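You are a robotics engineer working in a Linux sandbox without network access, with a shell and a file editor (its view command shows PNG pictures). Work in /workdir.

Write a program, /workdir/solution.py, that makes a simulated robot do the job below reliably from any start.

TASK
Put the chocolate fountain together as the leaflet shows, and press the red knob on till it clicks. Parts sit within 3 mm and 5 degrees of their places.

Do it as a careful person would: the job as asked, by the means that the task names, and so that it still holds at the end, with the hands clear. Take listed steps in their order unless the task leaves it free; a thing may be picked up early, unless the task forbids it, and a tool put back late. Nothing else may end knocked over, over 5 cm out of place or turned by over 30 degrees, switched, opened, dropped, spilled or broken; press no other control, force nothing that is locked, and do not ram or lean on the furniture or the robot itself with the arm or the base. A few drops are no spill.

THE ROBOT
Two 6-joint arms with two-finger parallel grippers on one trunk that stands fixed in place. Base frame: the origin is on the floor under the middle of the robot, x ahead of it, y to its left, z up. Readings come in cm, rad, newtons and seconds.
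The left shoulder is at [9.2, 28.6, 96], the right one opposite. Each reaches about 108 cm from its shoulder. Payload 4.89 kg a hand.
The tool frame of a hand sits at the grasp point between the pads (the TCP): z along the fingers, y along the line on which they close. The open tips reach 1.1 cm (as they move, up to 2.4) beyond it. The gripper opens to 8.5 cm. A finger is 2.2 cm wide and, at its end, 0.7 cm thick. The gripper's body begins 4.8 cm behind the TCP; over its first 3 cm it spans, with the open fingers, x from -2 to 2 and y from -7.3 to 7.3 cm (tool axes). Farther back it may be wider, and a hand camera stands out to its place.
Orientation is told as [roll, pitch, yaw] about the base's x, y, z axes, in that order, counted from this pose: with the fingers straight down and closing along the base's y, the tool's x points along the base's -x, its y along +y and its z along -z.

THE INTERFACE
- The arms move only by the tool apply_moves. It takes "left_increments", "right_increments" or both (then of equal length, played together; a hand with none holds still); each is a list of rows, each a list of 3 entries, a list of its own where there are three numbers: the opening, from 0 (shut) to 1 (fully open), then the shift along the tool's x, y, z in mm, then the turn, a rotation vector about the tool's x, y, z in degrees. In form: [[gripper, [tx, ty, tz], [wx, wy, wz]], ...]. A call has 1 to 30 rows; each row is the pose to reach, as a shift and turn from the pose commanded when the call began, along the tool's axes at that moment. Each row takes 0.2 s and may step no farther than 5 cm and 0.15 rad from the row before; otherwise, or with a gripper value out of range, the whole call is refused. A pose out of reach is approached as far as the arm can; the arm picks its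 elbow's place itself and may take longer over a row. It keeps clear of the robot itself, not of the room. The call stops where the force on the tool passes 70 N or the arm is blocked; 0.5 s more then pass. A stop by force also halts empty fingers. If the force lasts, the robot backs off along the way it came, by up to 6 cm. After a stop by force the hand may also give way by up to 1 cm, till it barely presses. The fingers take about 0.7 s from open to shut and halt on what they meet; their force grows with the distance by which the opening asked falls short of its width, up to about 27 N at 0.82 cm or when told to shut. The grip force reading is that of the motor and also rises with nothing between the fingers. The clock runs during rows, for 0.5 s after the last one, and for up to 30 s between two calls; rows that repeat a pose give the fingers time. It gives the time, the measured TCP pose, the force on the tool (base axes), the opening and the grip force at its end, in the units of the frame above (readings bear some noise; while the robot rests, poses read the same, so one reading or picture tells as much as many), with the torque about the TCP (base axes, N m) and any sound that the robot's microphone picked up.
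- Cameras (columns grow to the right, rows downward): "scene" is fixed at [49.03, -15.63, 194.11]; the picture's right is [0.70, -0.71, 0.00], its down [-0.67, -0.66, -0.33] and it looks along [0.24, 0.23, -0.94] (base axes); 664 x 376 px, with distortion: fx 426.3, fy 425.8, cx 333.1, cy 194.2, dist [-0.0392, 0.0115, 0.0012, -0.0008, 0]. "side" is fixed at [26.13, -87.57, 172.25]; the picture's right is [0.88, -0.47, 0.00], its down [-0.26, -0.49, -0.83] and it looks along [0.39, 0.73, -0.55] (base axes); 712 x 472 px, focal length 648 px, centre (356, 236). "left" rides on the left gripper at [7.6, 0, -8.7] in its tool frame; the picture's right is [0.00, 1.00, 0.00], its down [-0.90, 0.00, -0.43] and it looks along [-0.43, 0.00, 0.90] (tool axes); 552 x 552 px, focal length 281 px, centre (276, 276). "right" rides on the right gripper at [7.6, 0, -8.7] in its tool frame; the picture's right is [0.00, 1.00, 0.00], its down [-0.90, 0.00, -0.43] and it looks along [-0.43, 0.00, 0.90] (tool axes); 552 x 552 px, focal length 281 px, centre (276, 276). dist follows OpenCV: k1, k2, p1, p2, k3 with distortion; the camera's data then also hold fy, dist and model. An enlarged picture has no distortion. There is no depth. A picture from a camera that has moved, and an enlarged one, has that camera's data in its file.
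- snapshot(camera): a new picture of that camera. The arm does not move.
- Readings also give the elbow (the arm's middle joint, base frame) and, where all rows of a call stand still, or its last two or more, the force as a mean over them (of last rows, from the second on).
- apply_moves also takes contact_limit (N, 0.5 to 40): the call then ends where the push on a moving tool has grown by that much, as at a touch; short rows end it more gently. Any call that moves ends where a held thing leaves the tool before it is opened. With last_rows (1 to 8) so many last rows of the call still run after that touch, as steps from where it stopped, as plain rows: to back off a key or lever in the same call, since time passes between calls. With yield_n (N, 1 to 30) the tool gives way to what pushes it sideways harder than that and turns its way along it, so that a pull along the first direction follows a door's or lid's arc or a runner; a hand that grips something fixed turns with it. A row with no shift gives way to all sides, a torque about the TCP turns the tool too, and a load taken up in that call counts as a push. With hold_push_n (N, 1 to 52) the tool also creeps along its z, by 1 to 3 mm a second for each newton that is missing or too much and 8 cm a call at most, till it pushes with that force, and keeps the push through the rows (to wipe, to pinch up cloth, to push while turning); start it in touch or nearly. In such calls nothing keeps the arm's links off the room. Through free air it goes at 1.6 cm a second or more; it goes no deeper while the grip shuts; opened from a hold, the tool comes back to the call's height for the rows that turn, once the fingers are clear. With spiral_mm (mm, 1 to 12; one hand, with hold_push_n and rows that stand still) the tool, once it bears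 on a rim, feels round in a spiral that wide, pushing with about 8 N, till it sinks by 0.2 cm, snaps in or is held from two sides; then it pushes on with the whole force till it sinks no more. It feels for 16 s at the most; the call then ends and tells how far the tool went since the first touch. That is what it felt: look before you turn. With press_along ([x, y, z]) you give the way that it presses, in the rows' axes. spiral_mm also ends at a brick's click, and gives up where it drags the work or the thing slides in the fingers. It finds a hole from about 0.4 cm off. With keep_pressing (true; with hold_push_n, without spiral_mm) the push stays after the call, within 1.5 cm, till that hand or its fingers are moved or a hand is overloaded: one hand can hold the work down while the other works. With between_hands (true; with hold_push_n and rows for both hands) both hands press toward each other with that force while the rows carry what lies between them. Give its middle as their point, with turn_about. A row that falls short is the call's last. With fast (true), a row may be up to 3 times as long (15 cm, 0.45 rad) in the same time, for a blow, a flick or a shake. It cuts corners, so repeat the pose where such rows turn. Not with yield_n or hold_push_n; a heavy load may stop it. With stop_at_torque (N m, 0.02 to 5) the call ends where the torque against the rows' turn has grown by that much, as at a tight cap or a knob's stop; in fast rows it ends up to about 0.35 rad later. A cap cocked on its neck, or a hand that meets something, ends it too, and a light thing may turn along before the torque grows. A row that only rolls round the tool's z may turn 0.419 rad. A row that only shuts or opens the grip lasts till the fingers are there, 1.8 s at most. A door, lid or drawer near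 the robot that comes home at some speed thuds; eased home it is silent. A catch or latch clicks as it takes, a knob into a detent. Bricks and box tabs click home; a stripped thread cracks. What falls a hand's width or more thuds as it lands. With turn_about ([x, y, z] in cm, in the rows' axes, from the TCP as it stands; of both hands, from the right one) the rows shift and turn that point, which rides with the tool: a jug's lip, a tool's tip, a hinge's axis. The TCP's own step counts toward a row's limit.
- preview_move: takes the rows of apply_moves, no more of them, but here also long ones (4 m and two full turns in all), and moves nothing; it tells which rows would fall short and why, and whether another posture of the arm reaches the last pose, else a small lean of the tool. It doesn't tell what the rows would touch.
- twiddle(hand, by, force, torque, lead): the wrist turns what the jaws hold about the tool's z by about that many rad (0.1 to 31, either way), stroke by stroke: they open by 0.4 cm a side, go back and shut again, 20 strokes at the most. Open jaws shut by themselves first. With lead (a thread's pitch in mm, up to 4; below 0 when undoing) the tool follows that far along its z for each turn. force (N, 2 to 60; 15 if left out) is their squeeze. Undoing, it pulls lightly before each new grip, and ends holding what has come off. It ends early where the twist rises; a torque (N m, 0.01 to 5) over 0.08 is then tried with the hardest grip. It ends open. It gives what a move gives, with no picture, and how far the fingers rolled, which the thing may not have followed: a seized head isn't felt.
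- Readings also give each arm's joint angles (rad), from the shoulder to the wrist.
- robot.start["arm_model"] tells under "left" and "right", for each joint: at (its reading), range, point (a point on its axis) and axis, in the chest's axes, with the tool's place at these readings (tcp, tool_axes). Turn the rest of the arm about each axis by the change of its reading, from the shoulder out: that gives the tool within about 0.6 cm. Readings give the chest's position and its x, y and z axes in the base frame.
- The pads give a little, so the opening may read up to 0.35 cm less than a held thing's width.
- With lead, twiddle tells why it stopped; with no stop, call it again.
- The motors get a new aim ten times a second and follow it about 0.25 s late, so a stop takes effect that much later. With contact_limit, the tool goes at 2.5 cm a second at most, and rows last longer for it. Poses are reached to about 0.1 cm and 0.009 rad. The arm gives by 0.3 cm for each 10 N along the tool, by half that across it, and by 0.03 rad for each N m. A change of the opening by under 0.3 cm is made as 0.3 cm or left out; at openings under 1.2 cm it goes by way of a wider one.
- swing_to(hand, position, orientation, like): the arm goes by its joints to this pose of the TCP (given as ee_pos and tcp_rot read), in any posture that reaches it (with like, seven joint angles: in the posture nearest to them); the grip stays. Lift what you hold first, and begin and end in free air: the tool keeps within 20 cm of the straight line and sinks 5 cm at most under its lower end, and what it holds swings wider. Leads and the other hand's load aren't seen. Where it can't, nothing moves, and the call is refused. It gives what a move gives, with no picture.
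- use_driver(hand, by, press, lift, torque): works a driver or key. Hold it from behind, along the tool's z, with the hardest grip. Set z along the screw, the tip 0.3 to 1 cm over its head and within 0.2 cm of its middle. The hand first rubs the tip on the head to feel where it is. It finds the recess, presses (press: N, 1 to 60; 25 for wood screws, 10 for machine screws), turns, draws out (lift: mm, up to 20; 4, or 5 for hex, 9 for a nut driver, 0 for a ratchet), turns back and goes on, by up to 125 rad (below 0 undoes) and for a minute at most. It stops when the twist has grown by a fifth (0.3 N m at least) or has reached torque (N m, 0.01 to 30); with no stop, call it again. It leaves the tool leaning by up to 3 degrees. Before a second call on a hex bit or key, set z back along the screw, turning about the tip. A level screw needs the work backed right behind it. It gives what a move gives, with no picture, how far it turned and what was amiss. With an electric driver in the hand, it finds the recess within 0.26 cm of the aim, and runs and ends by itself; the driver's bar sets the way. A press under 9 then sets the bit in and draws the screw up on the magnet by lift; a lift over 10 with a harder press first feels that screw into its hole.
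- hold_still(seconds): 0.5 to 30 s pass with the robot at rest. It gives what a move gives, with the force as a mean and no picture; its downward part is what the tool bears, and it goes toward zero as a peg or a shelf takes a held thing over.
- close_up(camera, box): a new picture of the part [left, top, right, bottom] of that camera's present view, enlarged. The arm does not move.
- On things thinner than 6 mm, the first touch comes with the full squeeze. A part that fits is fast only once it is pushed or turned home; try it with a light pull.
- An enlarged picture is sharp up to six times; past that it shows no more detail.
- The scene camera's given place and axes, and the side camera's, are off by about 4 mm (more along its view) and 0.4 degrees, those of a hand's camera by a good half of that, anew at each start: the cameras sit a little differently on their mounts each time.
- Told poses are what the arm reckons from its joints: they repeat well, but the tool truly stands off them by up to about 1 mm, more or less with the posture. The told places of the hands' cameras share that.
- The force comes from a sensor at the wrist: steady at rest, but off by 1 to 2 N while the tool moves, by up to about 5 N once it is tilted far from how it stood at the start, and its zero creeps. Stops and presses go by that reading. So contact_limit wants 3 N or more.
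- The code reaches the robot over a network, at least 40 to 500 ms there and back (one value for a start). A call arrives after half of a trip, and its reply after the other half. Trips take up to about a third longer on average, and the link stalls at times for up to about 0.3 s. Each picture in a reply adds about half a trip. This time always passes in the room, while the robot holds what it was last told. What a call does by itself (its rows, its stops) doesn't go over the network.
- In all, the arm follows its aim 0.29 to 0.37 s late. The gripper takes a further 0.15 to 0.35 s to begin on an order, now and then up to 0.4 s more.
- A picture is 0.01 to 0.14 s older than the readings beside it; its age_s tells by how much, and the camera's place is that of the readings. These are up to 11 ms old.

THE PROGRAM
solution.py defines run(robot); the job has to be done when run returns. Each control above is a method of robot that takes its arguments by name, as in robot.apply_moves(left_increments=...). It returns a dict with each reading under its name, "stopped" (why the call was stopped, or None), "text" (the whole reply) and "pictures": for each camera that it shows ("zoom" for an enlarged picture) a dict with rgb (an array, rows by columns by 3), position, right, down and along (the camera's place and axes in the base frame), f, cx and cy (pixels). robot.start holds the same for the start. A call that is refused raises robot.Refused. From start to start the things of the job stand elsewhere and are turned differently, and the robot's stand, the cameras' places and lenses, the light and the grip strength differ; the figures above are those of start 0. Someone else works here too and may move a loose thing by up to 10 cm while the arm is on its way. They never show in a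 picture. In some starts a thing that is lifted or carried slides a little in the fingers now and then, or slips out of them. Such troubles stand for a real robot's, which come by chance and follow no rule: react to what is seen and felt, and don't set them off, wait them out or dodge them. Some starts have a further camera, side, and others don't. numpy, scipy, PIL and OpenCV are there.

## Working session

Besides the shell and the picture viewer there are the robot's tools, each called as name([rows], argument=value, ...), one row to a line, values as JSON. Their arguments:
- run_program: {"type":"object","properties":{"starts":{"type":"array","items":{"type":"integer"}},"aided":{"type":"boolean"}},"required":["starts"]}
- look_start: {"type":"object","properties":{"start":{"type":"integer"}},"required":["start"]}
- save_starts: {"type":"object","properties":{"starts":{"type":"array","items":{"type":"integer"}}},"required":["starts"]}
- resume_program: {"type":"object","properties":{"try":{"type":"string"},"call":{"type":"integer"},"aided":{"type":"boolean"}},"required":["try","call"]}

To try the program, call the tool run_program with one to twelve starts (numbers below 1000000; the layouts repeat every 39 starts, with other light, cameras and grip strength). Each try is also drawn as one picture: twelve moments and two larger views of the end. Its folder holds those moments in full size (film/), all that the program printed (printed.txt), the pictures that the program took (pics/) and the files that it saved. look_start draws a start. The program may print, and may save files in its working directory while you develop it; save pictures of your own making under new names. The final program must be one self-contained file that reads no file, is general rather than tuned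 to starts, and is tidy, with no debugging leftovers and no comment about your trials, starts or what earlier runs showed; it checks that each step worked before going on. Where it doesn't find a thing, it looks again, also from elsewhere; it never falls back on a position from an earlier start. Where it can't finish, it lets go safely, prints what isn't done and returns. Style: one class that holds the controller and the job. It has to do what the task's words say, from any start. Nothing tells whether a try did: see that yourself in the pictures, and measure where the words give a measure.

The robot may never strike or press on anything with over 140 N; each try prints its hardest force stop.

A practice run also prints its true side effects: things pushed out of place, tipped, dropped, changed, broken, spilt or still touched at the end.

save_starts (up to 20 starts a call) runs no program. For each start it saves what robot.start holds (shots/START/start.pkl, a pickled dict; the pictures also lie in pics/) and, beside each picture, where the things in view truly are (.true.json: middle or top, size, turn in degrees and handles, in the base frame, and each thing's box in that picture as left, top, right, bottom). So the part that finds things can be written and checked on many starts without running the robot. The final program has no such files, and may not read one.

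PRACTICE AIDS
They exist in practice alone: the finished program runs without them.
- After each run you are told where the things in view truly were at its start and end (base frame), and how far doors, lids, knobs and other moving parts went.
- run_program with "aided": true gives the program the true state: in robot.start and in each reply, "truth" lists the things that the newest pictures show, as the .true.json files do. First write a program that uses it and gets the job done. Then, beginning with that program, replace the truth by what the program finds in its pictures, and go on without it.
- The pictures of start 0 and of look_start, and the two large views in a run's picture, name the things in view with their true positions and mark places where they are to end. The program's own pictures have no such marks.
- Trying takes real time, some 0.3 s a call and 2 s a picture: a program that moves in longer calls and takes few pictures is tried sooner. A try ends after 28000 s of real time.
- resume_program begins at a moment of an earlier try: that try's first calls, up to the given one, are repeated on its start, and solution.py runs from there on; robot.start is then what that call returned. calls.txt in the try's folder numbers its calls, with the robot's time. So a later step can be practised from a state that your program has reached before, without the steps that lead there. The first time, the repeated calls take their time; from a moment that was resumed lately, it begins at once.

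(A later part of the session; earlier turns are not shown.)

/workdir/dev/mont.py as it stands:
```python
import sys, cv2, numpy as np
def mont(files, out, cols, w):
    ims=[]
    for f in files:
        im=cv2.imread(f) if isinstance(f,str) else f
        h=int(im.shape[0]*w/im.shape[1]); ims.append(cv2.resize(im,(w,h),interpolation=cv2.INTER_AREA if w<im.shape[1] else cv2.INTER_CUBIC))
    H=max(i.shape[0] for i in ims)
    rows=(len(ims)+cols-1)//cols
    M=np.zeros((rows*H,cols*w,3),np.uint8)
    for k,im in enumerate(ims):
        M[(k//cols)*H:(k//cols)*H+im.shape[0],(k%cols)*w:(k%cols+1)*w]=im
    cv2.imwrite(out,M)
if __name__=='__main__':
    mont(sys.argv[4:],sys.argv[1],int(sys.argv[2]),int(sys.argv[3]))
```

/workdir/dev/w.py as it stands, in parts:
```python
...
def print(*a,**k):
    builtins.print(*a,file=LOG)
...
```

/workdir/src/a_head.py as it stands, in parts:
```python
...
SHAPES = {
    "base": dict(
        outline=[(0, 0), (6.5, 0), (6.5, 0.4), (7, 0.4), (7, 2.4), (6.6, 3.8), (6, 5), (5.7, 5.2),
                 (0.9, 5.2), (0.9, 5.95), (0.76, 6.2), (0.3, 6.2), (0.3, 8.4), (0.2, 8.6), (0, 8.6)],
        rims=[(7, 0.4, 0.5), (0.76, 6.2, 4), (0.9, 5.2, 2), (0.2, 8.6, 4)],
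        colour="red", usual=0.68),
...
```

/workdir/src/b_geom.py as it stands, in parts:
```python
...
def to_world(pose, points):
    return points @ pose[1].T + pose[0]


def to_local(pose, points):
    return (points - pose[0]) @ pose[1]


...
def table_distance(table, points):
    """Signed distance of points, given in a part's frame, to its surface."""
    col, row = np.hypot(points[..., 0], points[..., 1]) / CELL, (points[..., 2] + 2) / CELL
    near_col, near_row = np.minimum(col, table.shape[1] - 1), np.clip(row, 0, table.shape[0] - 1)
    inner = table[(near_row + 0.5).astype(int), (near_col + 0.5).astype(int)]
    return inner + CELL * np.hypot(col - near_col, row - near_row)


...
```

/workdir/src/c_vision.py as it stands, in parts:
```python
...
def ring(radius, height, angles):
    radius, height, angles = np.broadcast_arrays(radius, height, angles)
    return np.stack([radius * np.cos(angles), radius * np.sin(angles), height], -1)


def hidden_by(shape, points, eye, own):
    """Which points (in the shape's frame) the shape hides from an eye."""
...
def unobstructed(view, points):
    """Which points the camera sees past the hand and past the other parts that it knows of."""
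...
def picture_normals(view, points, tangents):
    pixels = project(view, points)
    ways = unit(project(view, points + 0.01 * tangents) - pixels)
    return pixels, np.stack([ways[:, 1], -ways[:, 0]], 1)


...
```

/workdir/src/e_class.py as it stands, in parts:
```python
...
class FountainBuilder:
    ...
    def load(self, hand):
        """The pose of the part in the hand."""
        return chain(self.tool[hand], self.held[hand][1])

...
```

View /tmp/m.png

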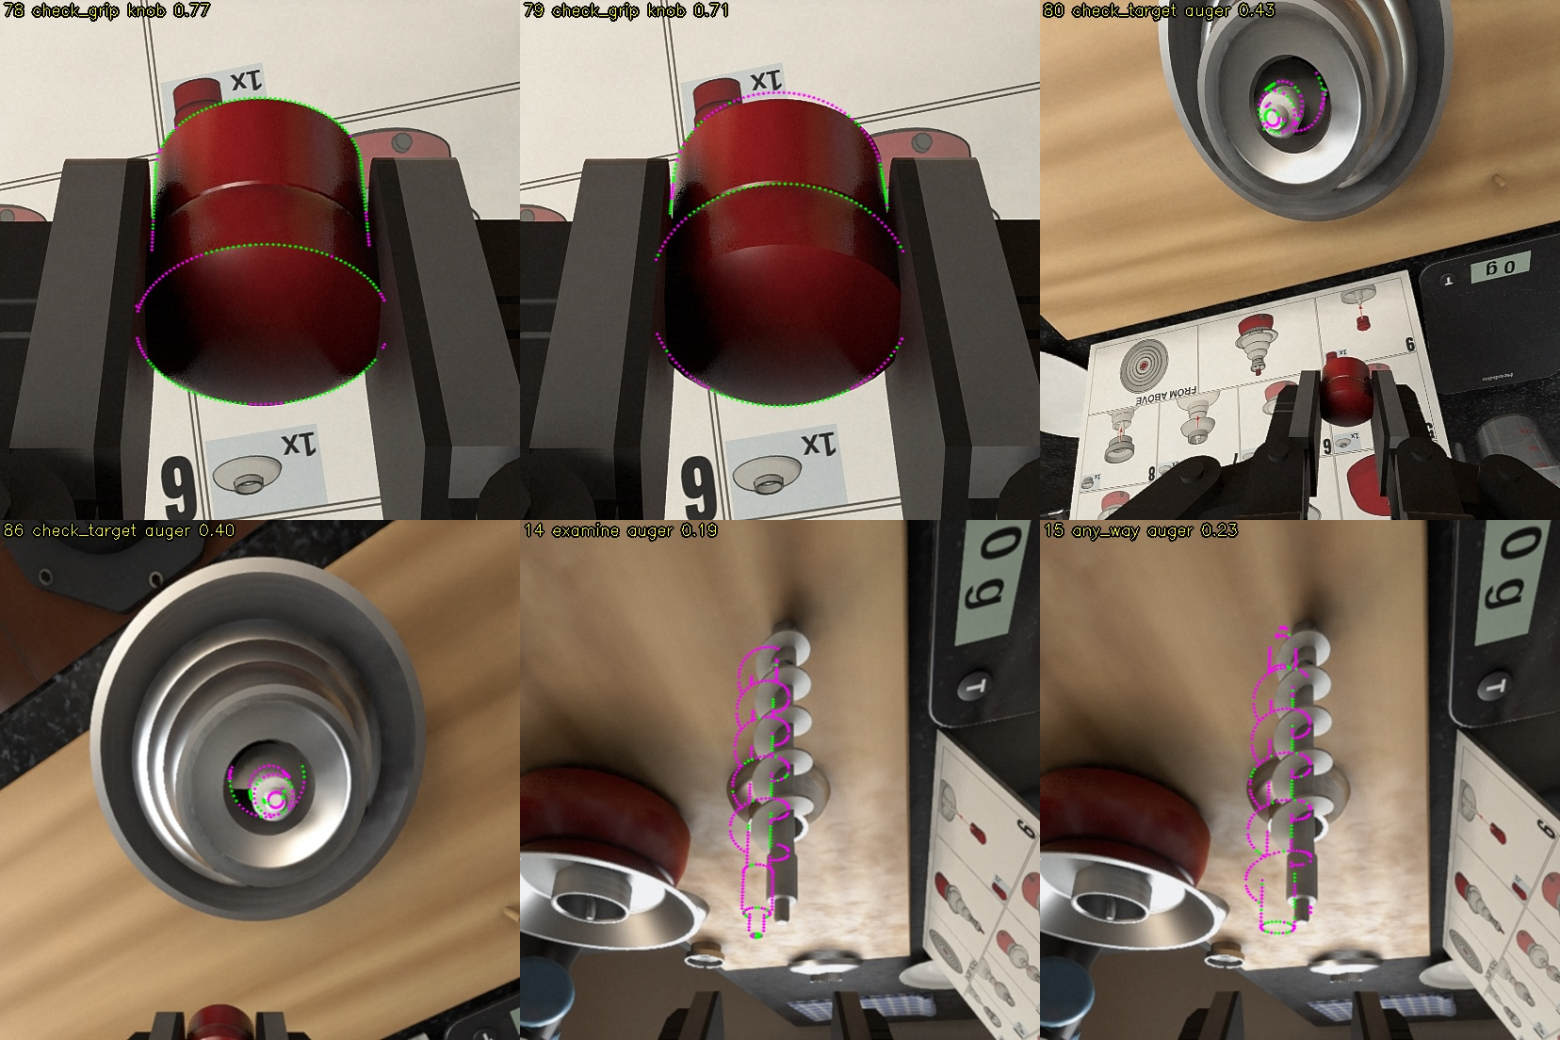

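```bash
cd /workdir && ls shots/14 shots/14/pics runs/015_start14 | head -60; python3 - <<'E'
import json,glob
for s in (3,6,10,14):
    f=sorted(glob.glob(f'shots/{s}/pics/*scene*.true.json'))[0]
    t=json.load(open(f)); t=t if isinstance(t,list) else t.get('things',t)
    print(s,[(x['name'][:9],x.get('centre'),x.get('tilt')) for x in t if x.get('tilt',0)>3 or 'board' in x['name']])
E
grep -E "survey|ways|^==|^!!" runs/015_start14/log.txt | cut -c1-260 | head -50
```

```text
runs/015_start14:
calls.txt
film
film.png
log.txt
ov
pics
printed.txt
solution.py
state_006.pkl
state_022.pkl
state_038.pkl
state_045.pkl
state_048.pkl
state_053.pkl
state_069.pkl
state_075.pkl
state_093.pkl
state_110.pkl
state_126.pkl
state_132.pkl
state_148.pkl
state_154.pkl
state_173.pkl
state_179.pkl
state_189.pkl
state_195.pkl

shots/14:
pics
start.pkl

shots/14/pics:
000_left.json
000_left.png
000_left.true.json
000_right.json
000_right.png
000_right.true.json
000_scene.json
000_scene.png
000_scene.true.json
000_side.json
000_side.png
000_side.true.json
3 [('crown cup', [50.5, -27.9, 92.2], 32), ('pastry bo', [67.1, 1.4, 91.7], 0)]
6 [('large tie', [64.5, -41.3, 92.9], 13), ('pastry bo', [62.5, -2.0, 91.7], 0)]
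10 [('pastry bo', [67.5, 13.0, 91.7], 0)]
14 [('crown cup', [55.9, -21.4, 92.1], 31), ('red auger', [55.9, 33.1, 91.0], 86), ('pastry bo', [72.5, 8.0, 91.7], 0)]
  survey [71.75  8.75 91.4 ] bas [-0.2  0.6 -0. ] bas [-0.2  0.6 -0. ] aug [-0.4  0.4  0. ] tow [-0.3  0.5 -0. ] lar [-0.9  0.8 -0. ] med [-0.6  0.7 -0. ] sma [-0.7  0.6 -0. ] cro [32.8 10.1  2.3] L112 kno [  8.8 -27.2   1.4] L83
== [6] t7 take basin
  ways 146 [(7.3, 'left', 0, 0, 0.0), (7.3, 'left', 15, 0, 0.0)]
  ways 147 [(7.8, 'left', -30, 0, 0.0), (7.8, 'left', -15, 0, 0.0)]
== [22] t56 fit basin left
== [38] t88 take auger
  ways 63 [(9.5, 'left', -45, -45, 0.0), (9.5, 'left', -30, -45, 0.0)]
== [45] t114 fit auger left
!! [48] Setback in check_target: the fountain isn't where it was 
== [48] t120 recover
  survey [71.94  8.11 91.4 ] bas [0.3 0.1 0.1] tow [-0.1  0.1 -0. ] lar [-0.7  0.1 -0. ] med [-0.4  0.1 -0. ] sma [-0.5 -0.  -0. ] cro [33.  11.3  2.3] L112 kno [-0.3  0.   0. ] L6
== [53] t129 fit auger left
== [69] t188 take tower
  ways 83 [(8.1, 'left', -90, -45, 0.0), (8.1, 'left', -60, -45, 0.0)]
== [75] t209 fit tower left
== [93] t260 take large tier
  ways 28 [(6.6, 'right', -75, 55, 0.0), (6.6, 'right', -135, 55, 0.0)]
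  ways 28 [(7.1, 'right', -75, 55, 0.0), (7.1, 'right', -135, 55, 0.0)]
== [110] t310 fit large tier right
== [126] t351 take medium tier
  ways 62 [(7.5, 'right', -45, 55, 0.0), (7.3, 'right', -60, 55, 0.0)]
== [132] t368 fit medium tier right
!! [148] Setback in fit: the medium tier didn't go all the way down 
== [148] t413 recover
  survey [71.94  8.11 91.4 ] bas [0.4 0.1 0.1] sma [-0.5 -0.  -0. ] cro [33.   7.7  2.3] L112 kno [-0.2 -0.   0. ] L5
== [154] t431 fit medium tier right
!! [173] Setback in check_grip: the medium tier isn't in the fingers as it should be 
== [173] t507 recover
  survey [71.94  8.11 91.4 ] bas [0.4 0.1 0. ] sma [-0.5 -0.  -0. ] cro [33.   7.7  2.3] L112 kno [-0.2 -0.   0. ] L5
== [179] t524 fit medium tier right
!! [189] Setback in check_grip: the medium tier isn't in the fingers as it should be 
== [189] t581 recover
  survey [71.94  8.11 91.4 ] bas [0.4 0.1 0.1] sma [-0.5 -0.  -0. ] cro [33.   9.3  2.3] L112 kno [-0.2 -0.   0. ] L5
== [195] t598 fit medium tier right
!! [208] Setback in check_grip: the medium tier isn't in the fingers as it should be 
```

```bash
cd /workdir && python3 - <<'E'
import cv2,json
im=cv2.imread('shots/14/pics/000_scene.png'); im2=cv2.imread('shots/14/pics/000_side.png')
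import glob
fs=sorted(glob.glob('runs/015_start14/pics/*zoom*.png')); print(fs[:6])
import sys; sys.path.insert(0,'dev')
from mont import mont
mont([im]+fs[1:4],'/tmp/m.png',2,780)
E
```

```text
['runs/015_start14/pics/004_zoom.png', 'runs/015_start14/pics/005_zoom.png', 'runs/015_start14/pics/006_zoom.png', 'runs/015_start14/pics/007_zoom.png', 'runs/015_start14/pics/010_zoom.png', 'runs/015_start14/pics/013_zoom.png']
```

View /tmp/m.png

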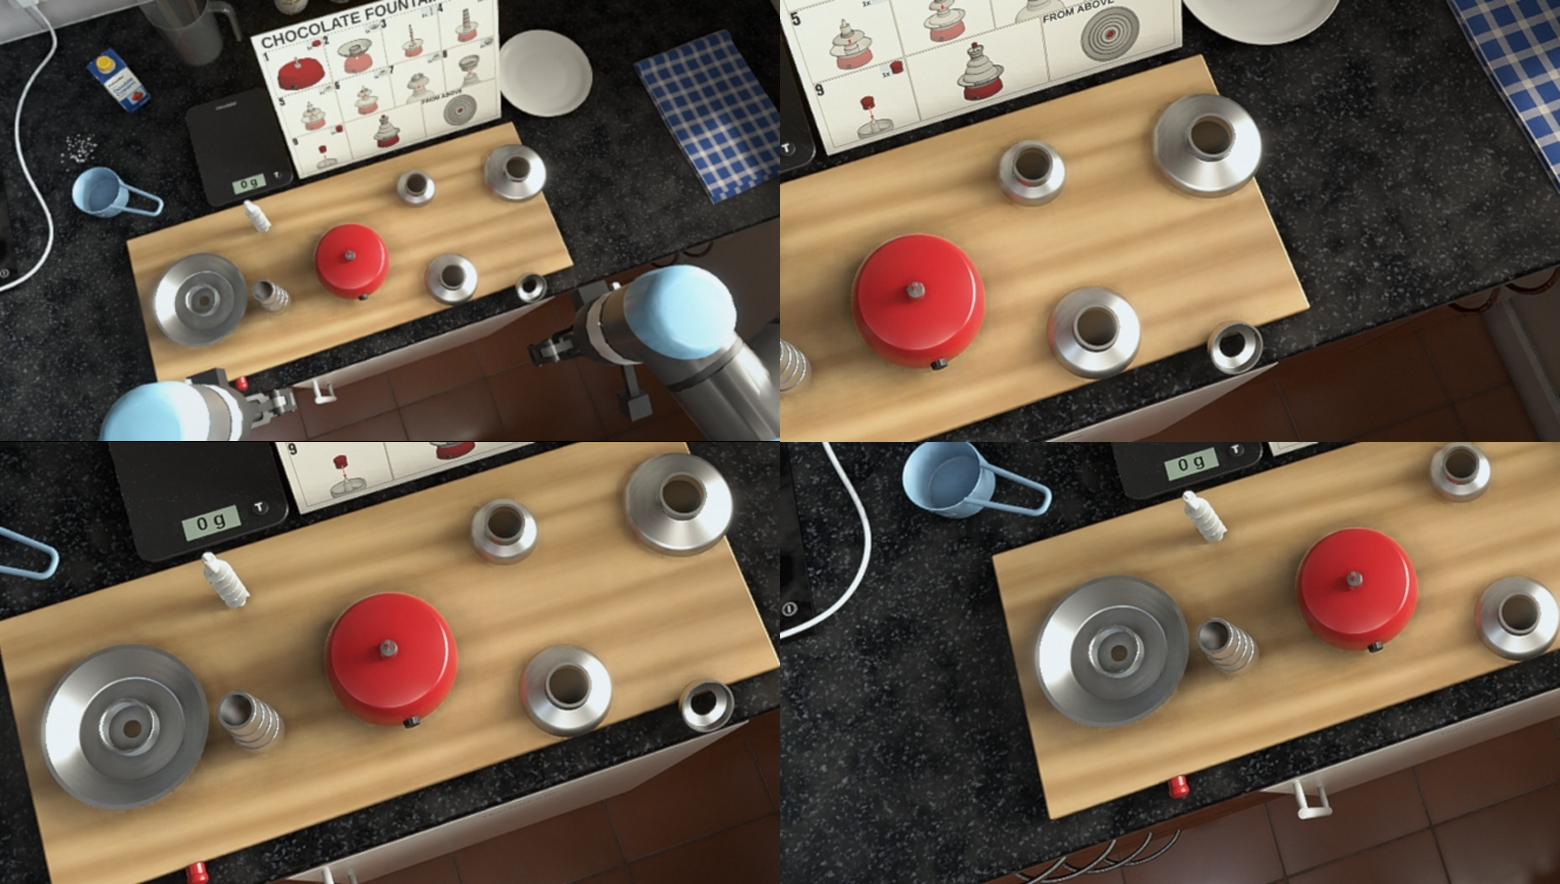

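```bash
cd /workdir && cat > dev/ds.py <<'E'
# data set of saved close views
import re,glob
def entries(pat='runs/01[35]_start*'):
    out=[]
    for d in sorted(glob.glob('/workdir/'+pat)):
        for l in open(d+'/log.txt'):
            m=re.match(r'\s+(\w+)\((\d+)\) #(\d+) ([a-z ]+) m([\d.]+) s([\d.]+) foot \[(.*?)\] lean ([\d.]+) err \[(.*?)\] ttilt (\d+)',l)
            if m and os.path.exists(f'{d}/ov/{int(m[3]):03d}.pkl'):
                out.append(dict(who=m[1],n=int(m[2]),f=f'{d}/ov/{int(m[3]):03d}.pkl',name=m[4],m=float(m[5]),s=float(m[6]),lean=float(m[8]),err=np.array(m[9].split(),float),tt=int(m[10])))
    return out
def load(e):
    name,pose,v=pickle.load(open(e['f'],'rb'))
    smooth=cv2.GaussianBlur(v['rgb'].astype(np.float32),(0,0),1.0)
    v['gx'],v['gy']=cv2.Sobel(smooth,-1,1,0)/8,cv2.Sobel(smooth,-1,0,1)/8; v['maps']={}
    return name,pose,v
E
cat > dev/rims.py <<'E'
exec(open('/workdir/dev/lib.py').read()); exec(open('/workdir/dev/ds.py').read())
E=[e for e in entries() if np.linalg.norm(e['err'][:2])<.8 and abs(e['lean']-e['tt'])<1.5 and e['n'] not in (50,152) and e['m']>.5]
import collections
print(collections.Counter(e['name'] for e in E))
# edge evidence over the (r,z) plane: for each part, mean distinct gradient of circles near the outline
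ims=[]
for name in sys.argv[1:]:
    sh=SHAPES[name]; step=.02 if sh['radius']<2 else .04
    rs=np.arange(.1,sh['radius']+.3,step); zs=np.arange(-.3,sh['height']+.3,step)
    R,Z=np.meshgrid(rs,zs); near=np.abs(table_distance(sh['solid'],ring(R,Z,0)))<.25
    acc=np.zeros(R.shape); cnt=np.zeros(R.shape)
    es=[e for e in E if e['name']==name][:40]
    ang=np.arange(40)*np.pi/20
    for e in es:
        _,pose,v=load(e)
        P=ring(R[near][:,None],Z[near][:,None],ang); T=np.broadcast_to(ring(1,0,ang+np.pi/2),P.shape)
        W=to_world(pose,P.reshape(-1,3)); uv,N=picture_normals(v,W,T.reshape(-1,3)@pose[1].T)
        # visibility on nearest surface point, coarse
        C=np.array(sh['outline']+sh['outline'][:1],float); mk=np.concatenate([[0],np.cumsum(np.linalg.norm(np.diff(C,axis=0),axis=1))]); at=np.arange(0,mk[-1],.15)
        S=np.stack([np.interp(at,mk,C[:,0]),np.interp(at,mk,C[:,1])],1); SP=ring(S[:,:1],S[:,1:],ang).reshape(-1,3)
        vis=(~hidden_by(sh,SP,to_local(pose,v['pose'][0]),True)&unobstructed(v,to_world(pose,SP))).reshape(len(S),-1)
        idx=np.argmin(np.hypot(R[near][:,None]-S[:,0],Z[near][:,None]-S[:,1]),1); ok=vis[idx]
        m=uv.astype(np.float32).reshape(-1,40,2); N=N.reshape(-1,40,2)
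        gx,gy=(cv2.remap(v[k],m,None,cv2.INTER_LINEAR) for k in('gx','gy'))
        a=np.linalg.norm(gx*N[...,:1]+gy*N[...,1:],axis=-1); b=np.linalg.norm(gx*N[...,1:]-gy*N[...,:1],axis=-1)
        c=np.maximum(a-1.5*b-v['grain']/2,0); c=c/(c+6)
        acc[near]+=(c*ok).sum(1); cnt[near]+=ok.sum(1)
    M=acc/(cnt+40); mx=ndimage.maximum_filter(M,7)
    pk=[(round(R[i,j],2),round(Z[i,j],2),round(M[i,j],2)) for i,j in zip(*np.where((M==mx)&(M>.2)))]
    print(name,len(es),[tuple(map(float,p)) for p in pk])
    print('   rims',[(r,z,round(float(M[np.argmin(abs(zs-z)),np.argmin(abs(rs-r))]),2)) for r,z,w in sh['rims']])
E
python3 dev/rims.py knob "crown cup" "small tier" "medium tier" "large tier" tower basin base auger
```

```text
Counter({'basin': 78, 'tower': 71, 'large tier': 68, 'auger': 45, 'medium tier': 33, 'small tier': 21, 'crown cup': 21, 'knob': 13, 'base': 12})
knob 13 [(0.9, 0.0, 0.55), (0.92, 0.96, 0.25), (1.0, 1.7, 0.5)]
   rims [(1, 1.7, 0.5), (0.9, 0, 0.55), (0.32, 0, 0.0)]
crown cup 21 [(1.46, 1.1, 0.69), (1.42, 1.34, 0.66), (2.42, 1.46, 0.49), (2.42, 1.62, 0.49), (2.62, 2.3, 0.6), (2.82, 2.34, 0.64), (2.58, 2.46, 0.61)]
   rims [(2.8, 2.4, 0.56), (2.6, 2.4, 0.57), (1.44, 1.2, 0.59), (1.44, 1, 0.43), (2.2, 0, 0.0), (1.84, 0, 0.0)]
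small tier 21 [(3.9, -0.02, 0.48), (3.46, 1.02, 0.33), (1.86, 1.42, 0.59), (2.22, 1.78, 0.52), (2.14, 2.78, 0.5), (1.86, 2.94, 0.62), (2.14, 3.02, 0.54)]
   rims [(1.84, 3, 0.61), (2.16, 3, 0.54), (1.84, 1.5, 0.52), (3.9, 0, 0.48), (3.6, 0, 0.0)]
medium tier 33 [(4.98, 0.1, 0.5), (4.66, 0.74, 0.41), (2.06, 1.46, 0.57), (2.42, 1.74, 0.57), (2.06, 2.98, 0.61), (2.34, 3.02, 0.54)]
   rims [(2.04, 3, 0.59), (2.36, 3, 0.54), (2.04, 1.5, 0.53), (5.0, 0, 0.46), (4.7, 0, 0.0)]
large tier 40 [(6.18, 0.02, 0.52), (5.9, 0.66, 0.5), (2.22, 1.54, 0.65), (2.62, 1.9, 0.59), (2.26, 2.98, 0.67), (2.54, 3.02, 0.53)]
   rims [(2.24, 3, 0.67), (2.56, 3, 0.53), (2.24, 1.5, 0.65), (6.2, 0, 0.52), (5.9, 0, 0.0)]
tower 40 [(2.42, 0.06, 0.47), (2.42, 1.98, 0.23), (2.42, 2.14, 0.22), (2.62, 2.14, 0.23), (2.42, 4.14, 0.6), (2.18, 7.14, 0.62), (2.02, 9.94, 0.56), (1.54, 11.18, 0.23), (1.54, 11.5, 0.34), (1.46, 12.98, 0.67), (1.74, 12.98, 0.64)]
   rims [(1.44, 13, 0.63), (1.8, 12.95, 0.54), (2, 10.02, 0.45), (1.8, 10.02, 0.35), (2.2, 7.13, 0.62), (2, 7.13, 0.48), (2.4, 4.13, 0.54), (2.2, 4.13, 0.45), (2.4, 0, 0.46), (1.44, 0, 0.06)]
basin 40 [(0.94, 0.26, 0.69), (2.46, 0.34, 0.29), (2.1, 0.42, 0.23), (2.82, 0.42, 0.4), (5.38, 0.46, 0.46), (2.46, 2.34, 0.6), (2.82, 2.5, 0.6), (2.62, 2.54, 0.62), (7.94, 2.82, 0.65), (8.42, 2.86, 0.69)]
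   rims [(8.44, 2.83, 0.68), (7.93, 2.84, 0.63), (0.94, 0.3, 0.67), (2.83, 2.49, 0.6)]
base 12 [(7.02, 0.46, 0.24), (6.22, 4.54, 0.25), (5.82, 5.14, 0.34), (0.9, 5.18, 0.31), (0.66, 5.3, 0.33), (0.7, 5.46, 0.34), (0.98, 5.62, 0.31), (0.66, 5.86, 0.37), (0.3, 6.18, 0.33), (0.74, 6.18, 0.51), (0.18, 8.62, 0.41)]
   rims [(7, 0.4, 0.16), (0.76, 6.2, 0.51), (0.9, 5.2, 0.3), (0.2, 8.6, 0.41)]
auger 40 [(0.66, 0.02, 0.45), (0.62, 1.4, 0.32), (0.6, 1.56, 0.25), (0.66, 1.86, 0.26), (0.68, 2.0, 0.23), (0.64, 2.46, 0.42), (0.5, 2.54, 0.23), (0.66, 2.66, 0.26), (0.26, 3.62, 0.23), (0.46, 3.66, 0.32), (0.5, 4.26, 0.25), (0.52, 5.18, 0.21), (0.42, 6.06, 0.34), (0.26, 6.12, 0.26), (0.52, 6.2, 0.3), (0.5, 6.34, 0.22), (0.5, 6.48, 0.26), (0.5, 6.6, 0.25), (0.5, 7.26, 0.22), (0.52, 7.38, 0.22), (0.3, 8.46, 0.26), (0.26, 8.6, 0.32), (0.48, 8.6, 0.31), (0.5, 8.84, 0.31), (0.5, 11.12, 0.29), (0.5, 11.24, 0.23), (0.64, 12.7, 0.24), (0.52, 14.58, 0.47), (0.18, 15.52, 0.46)]
   rims [(0.65, 0, 0.45), (0.63, 12.65, 0.11), (0.55, 14.6, 0.45), (0.2, 15.6, 0.23)]
```

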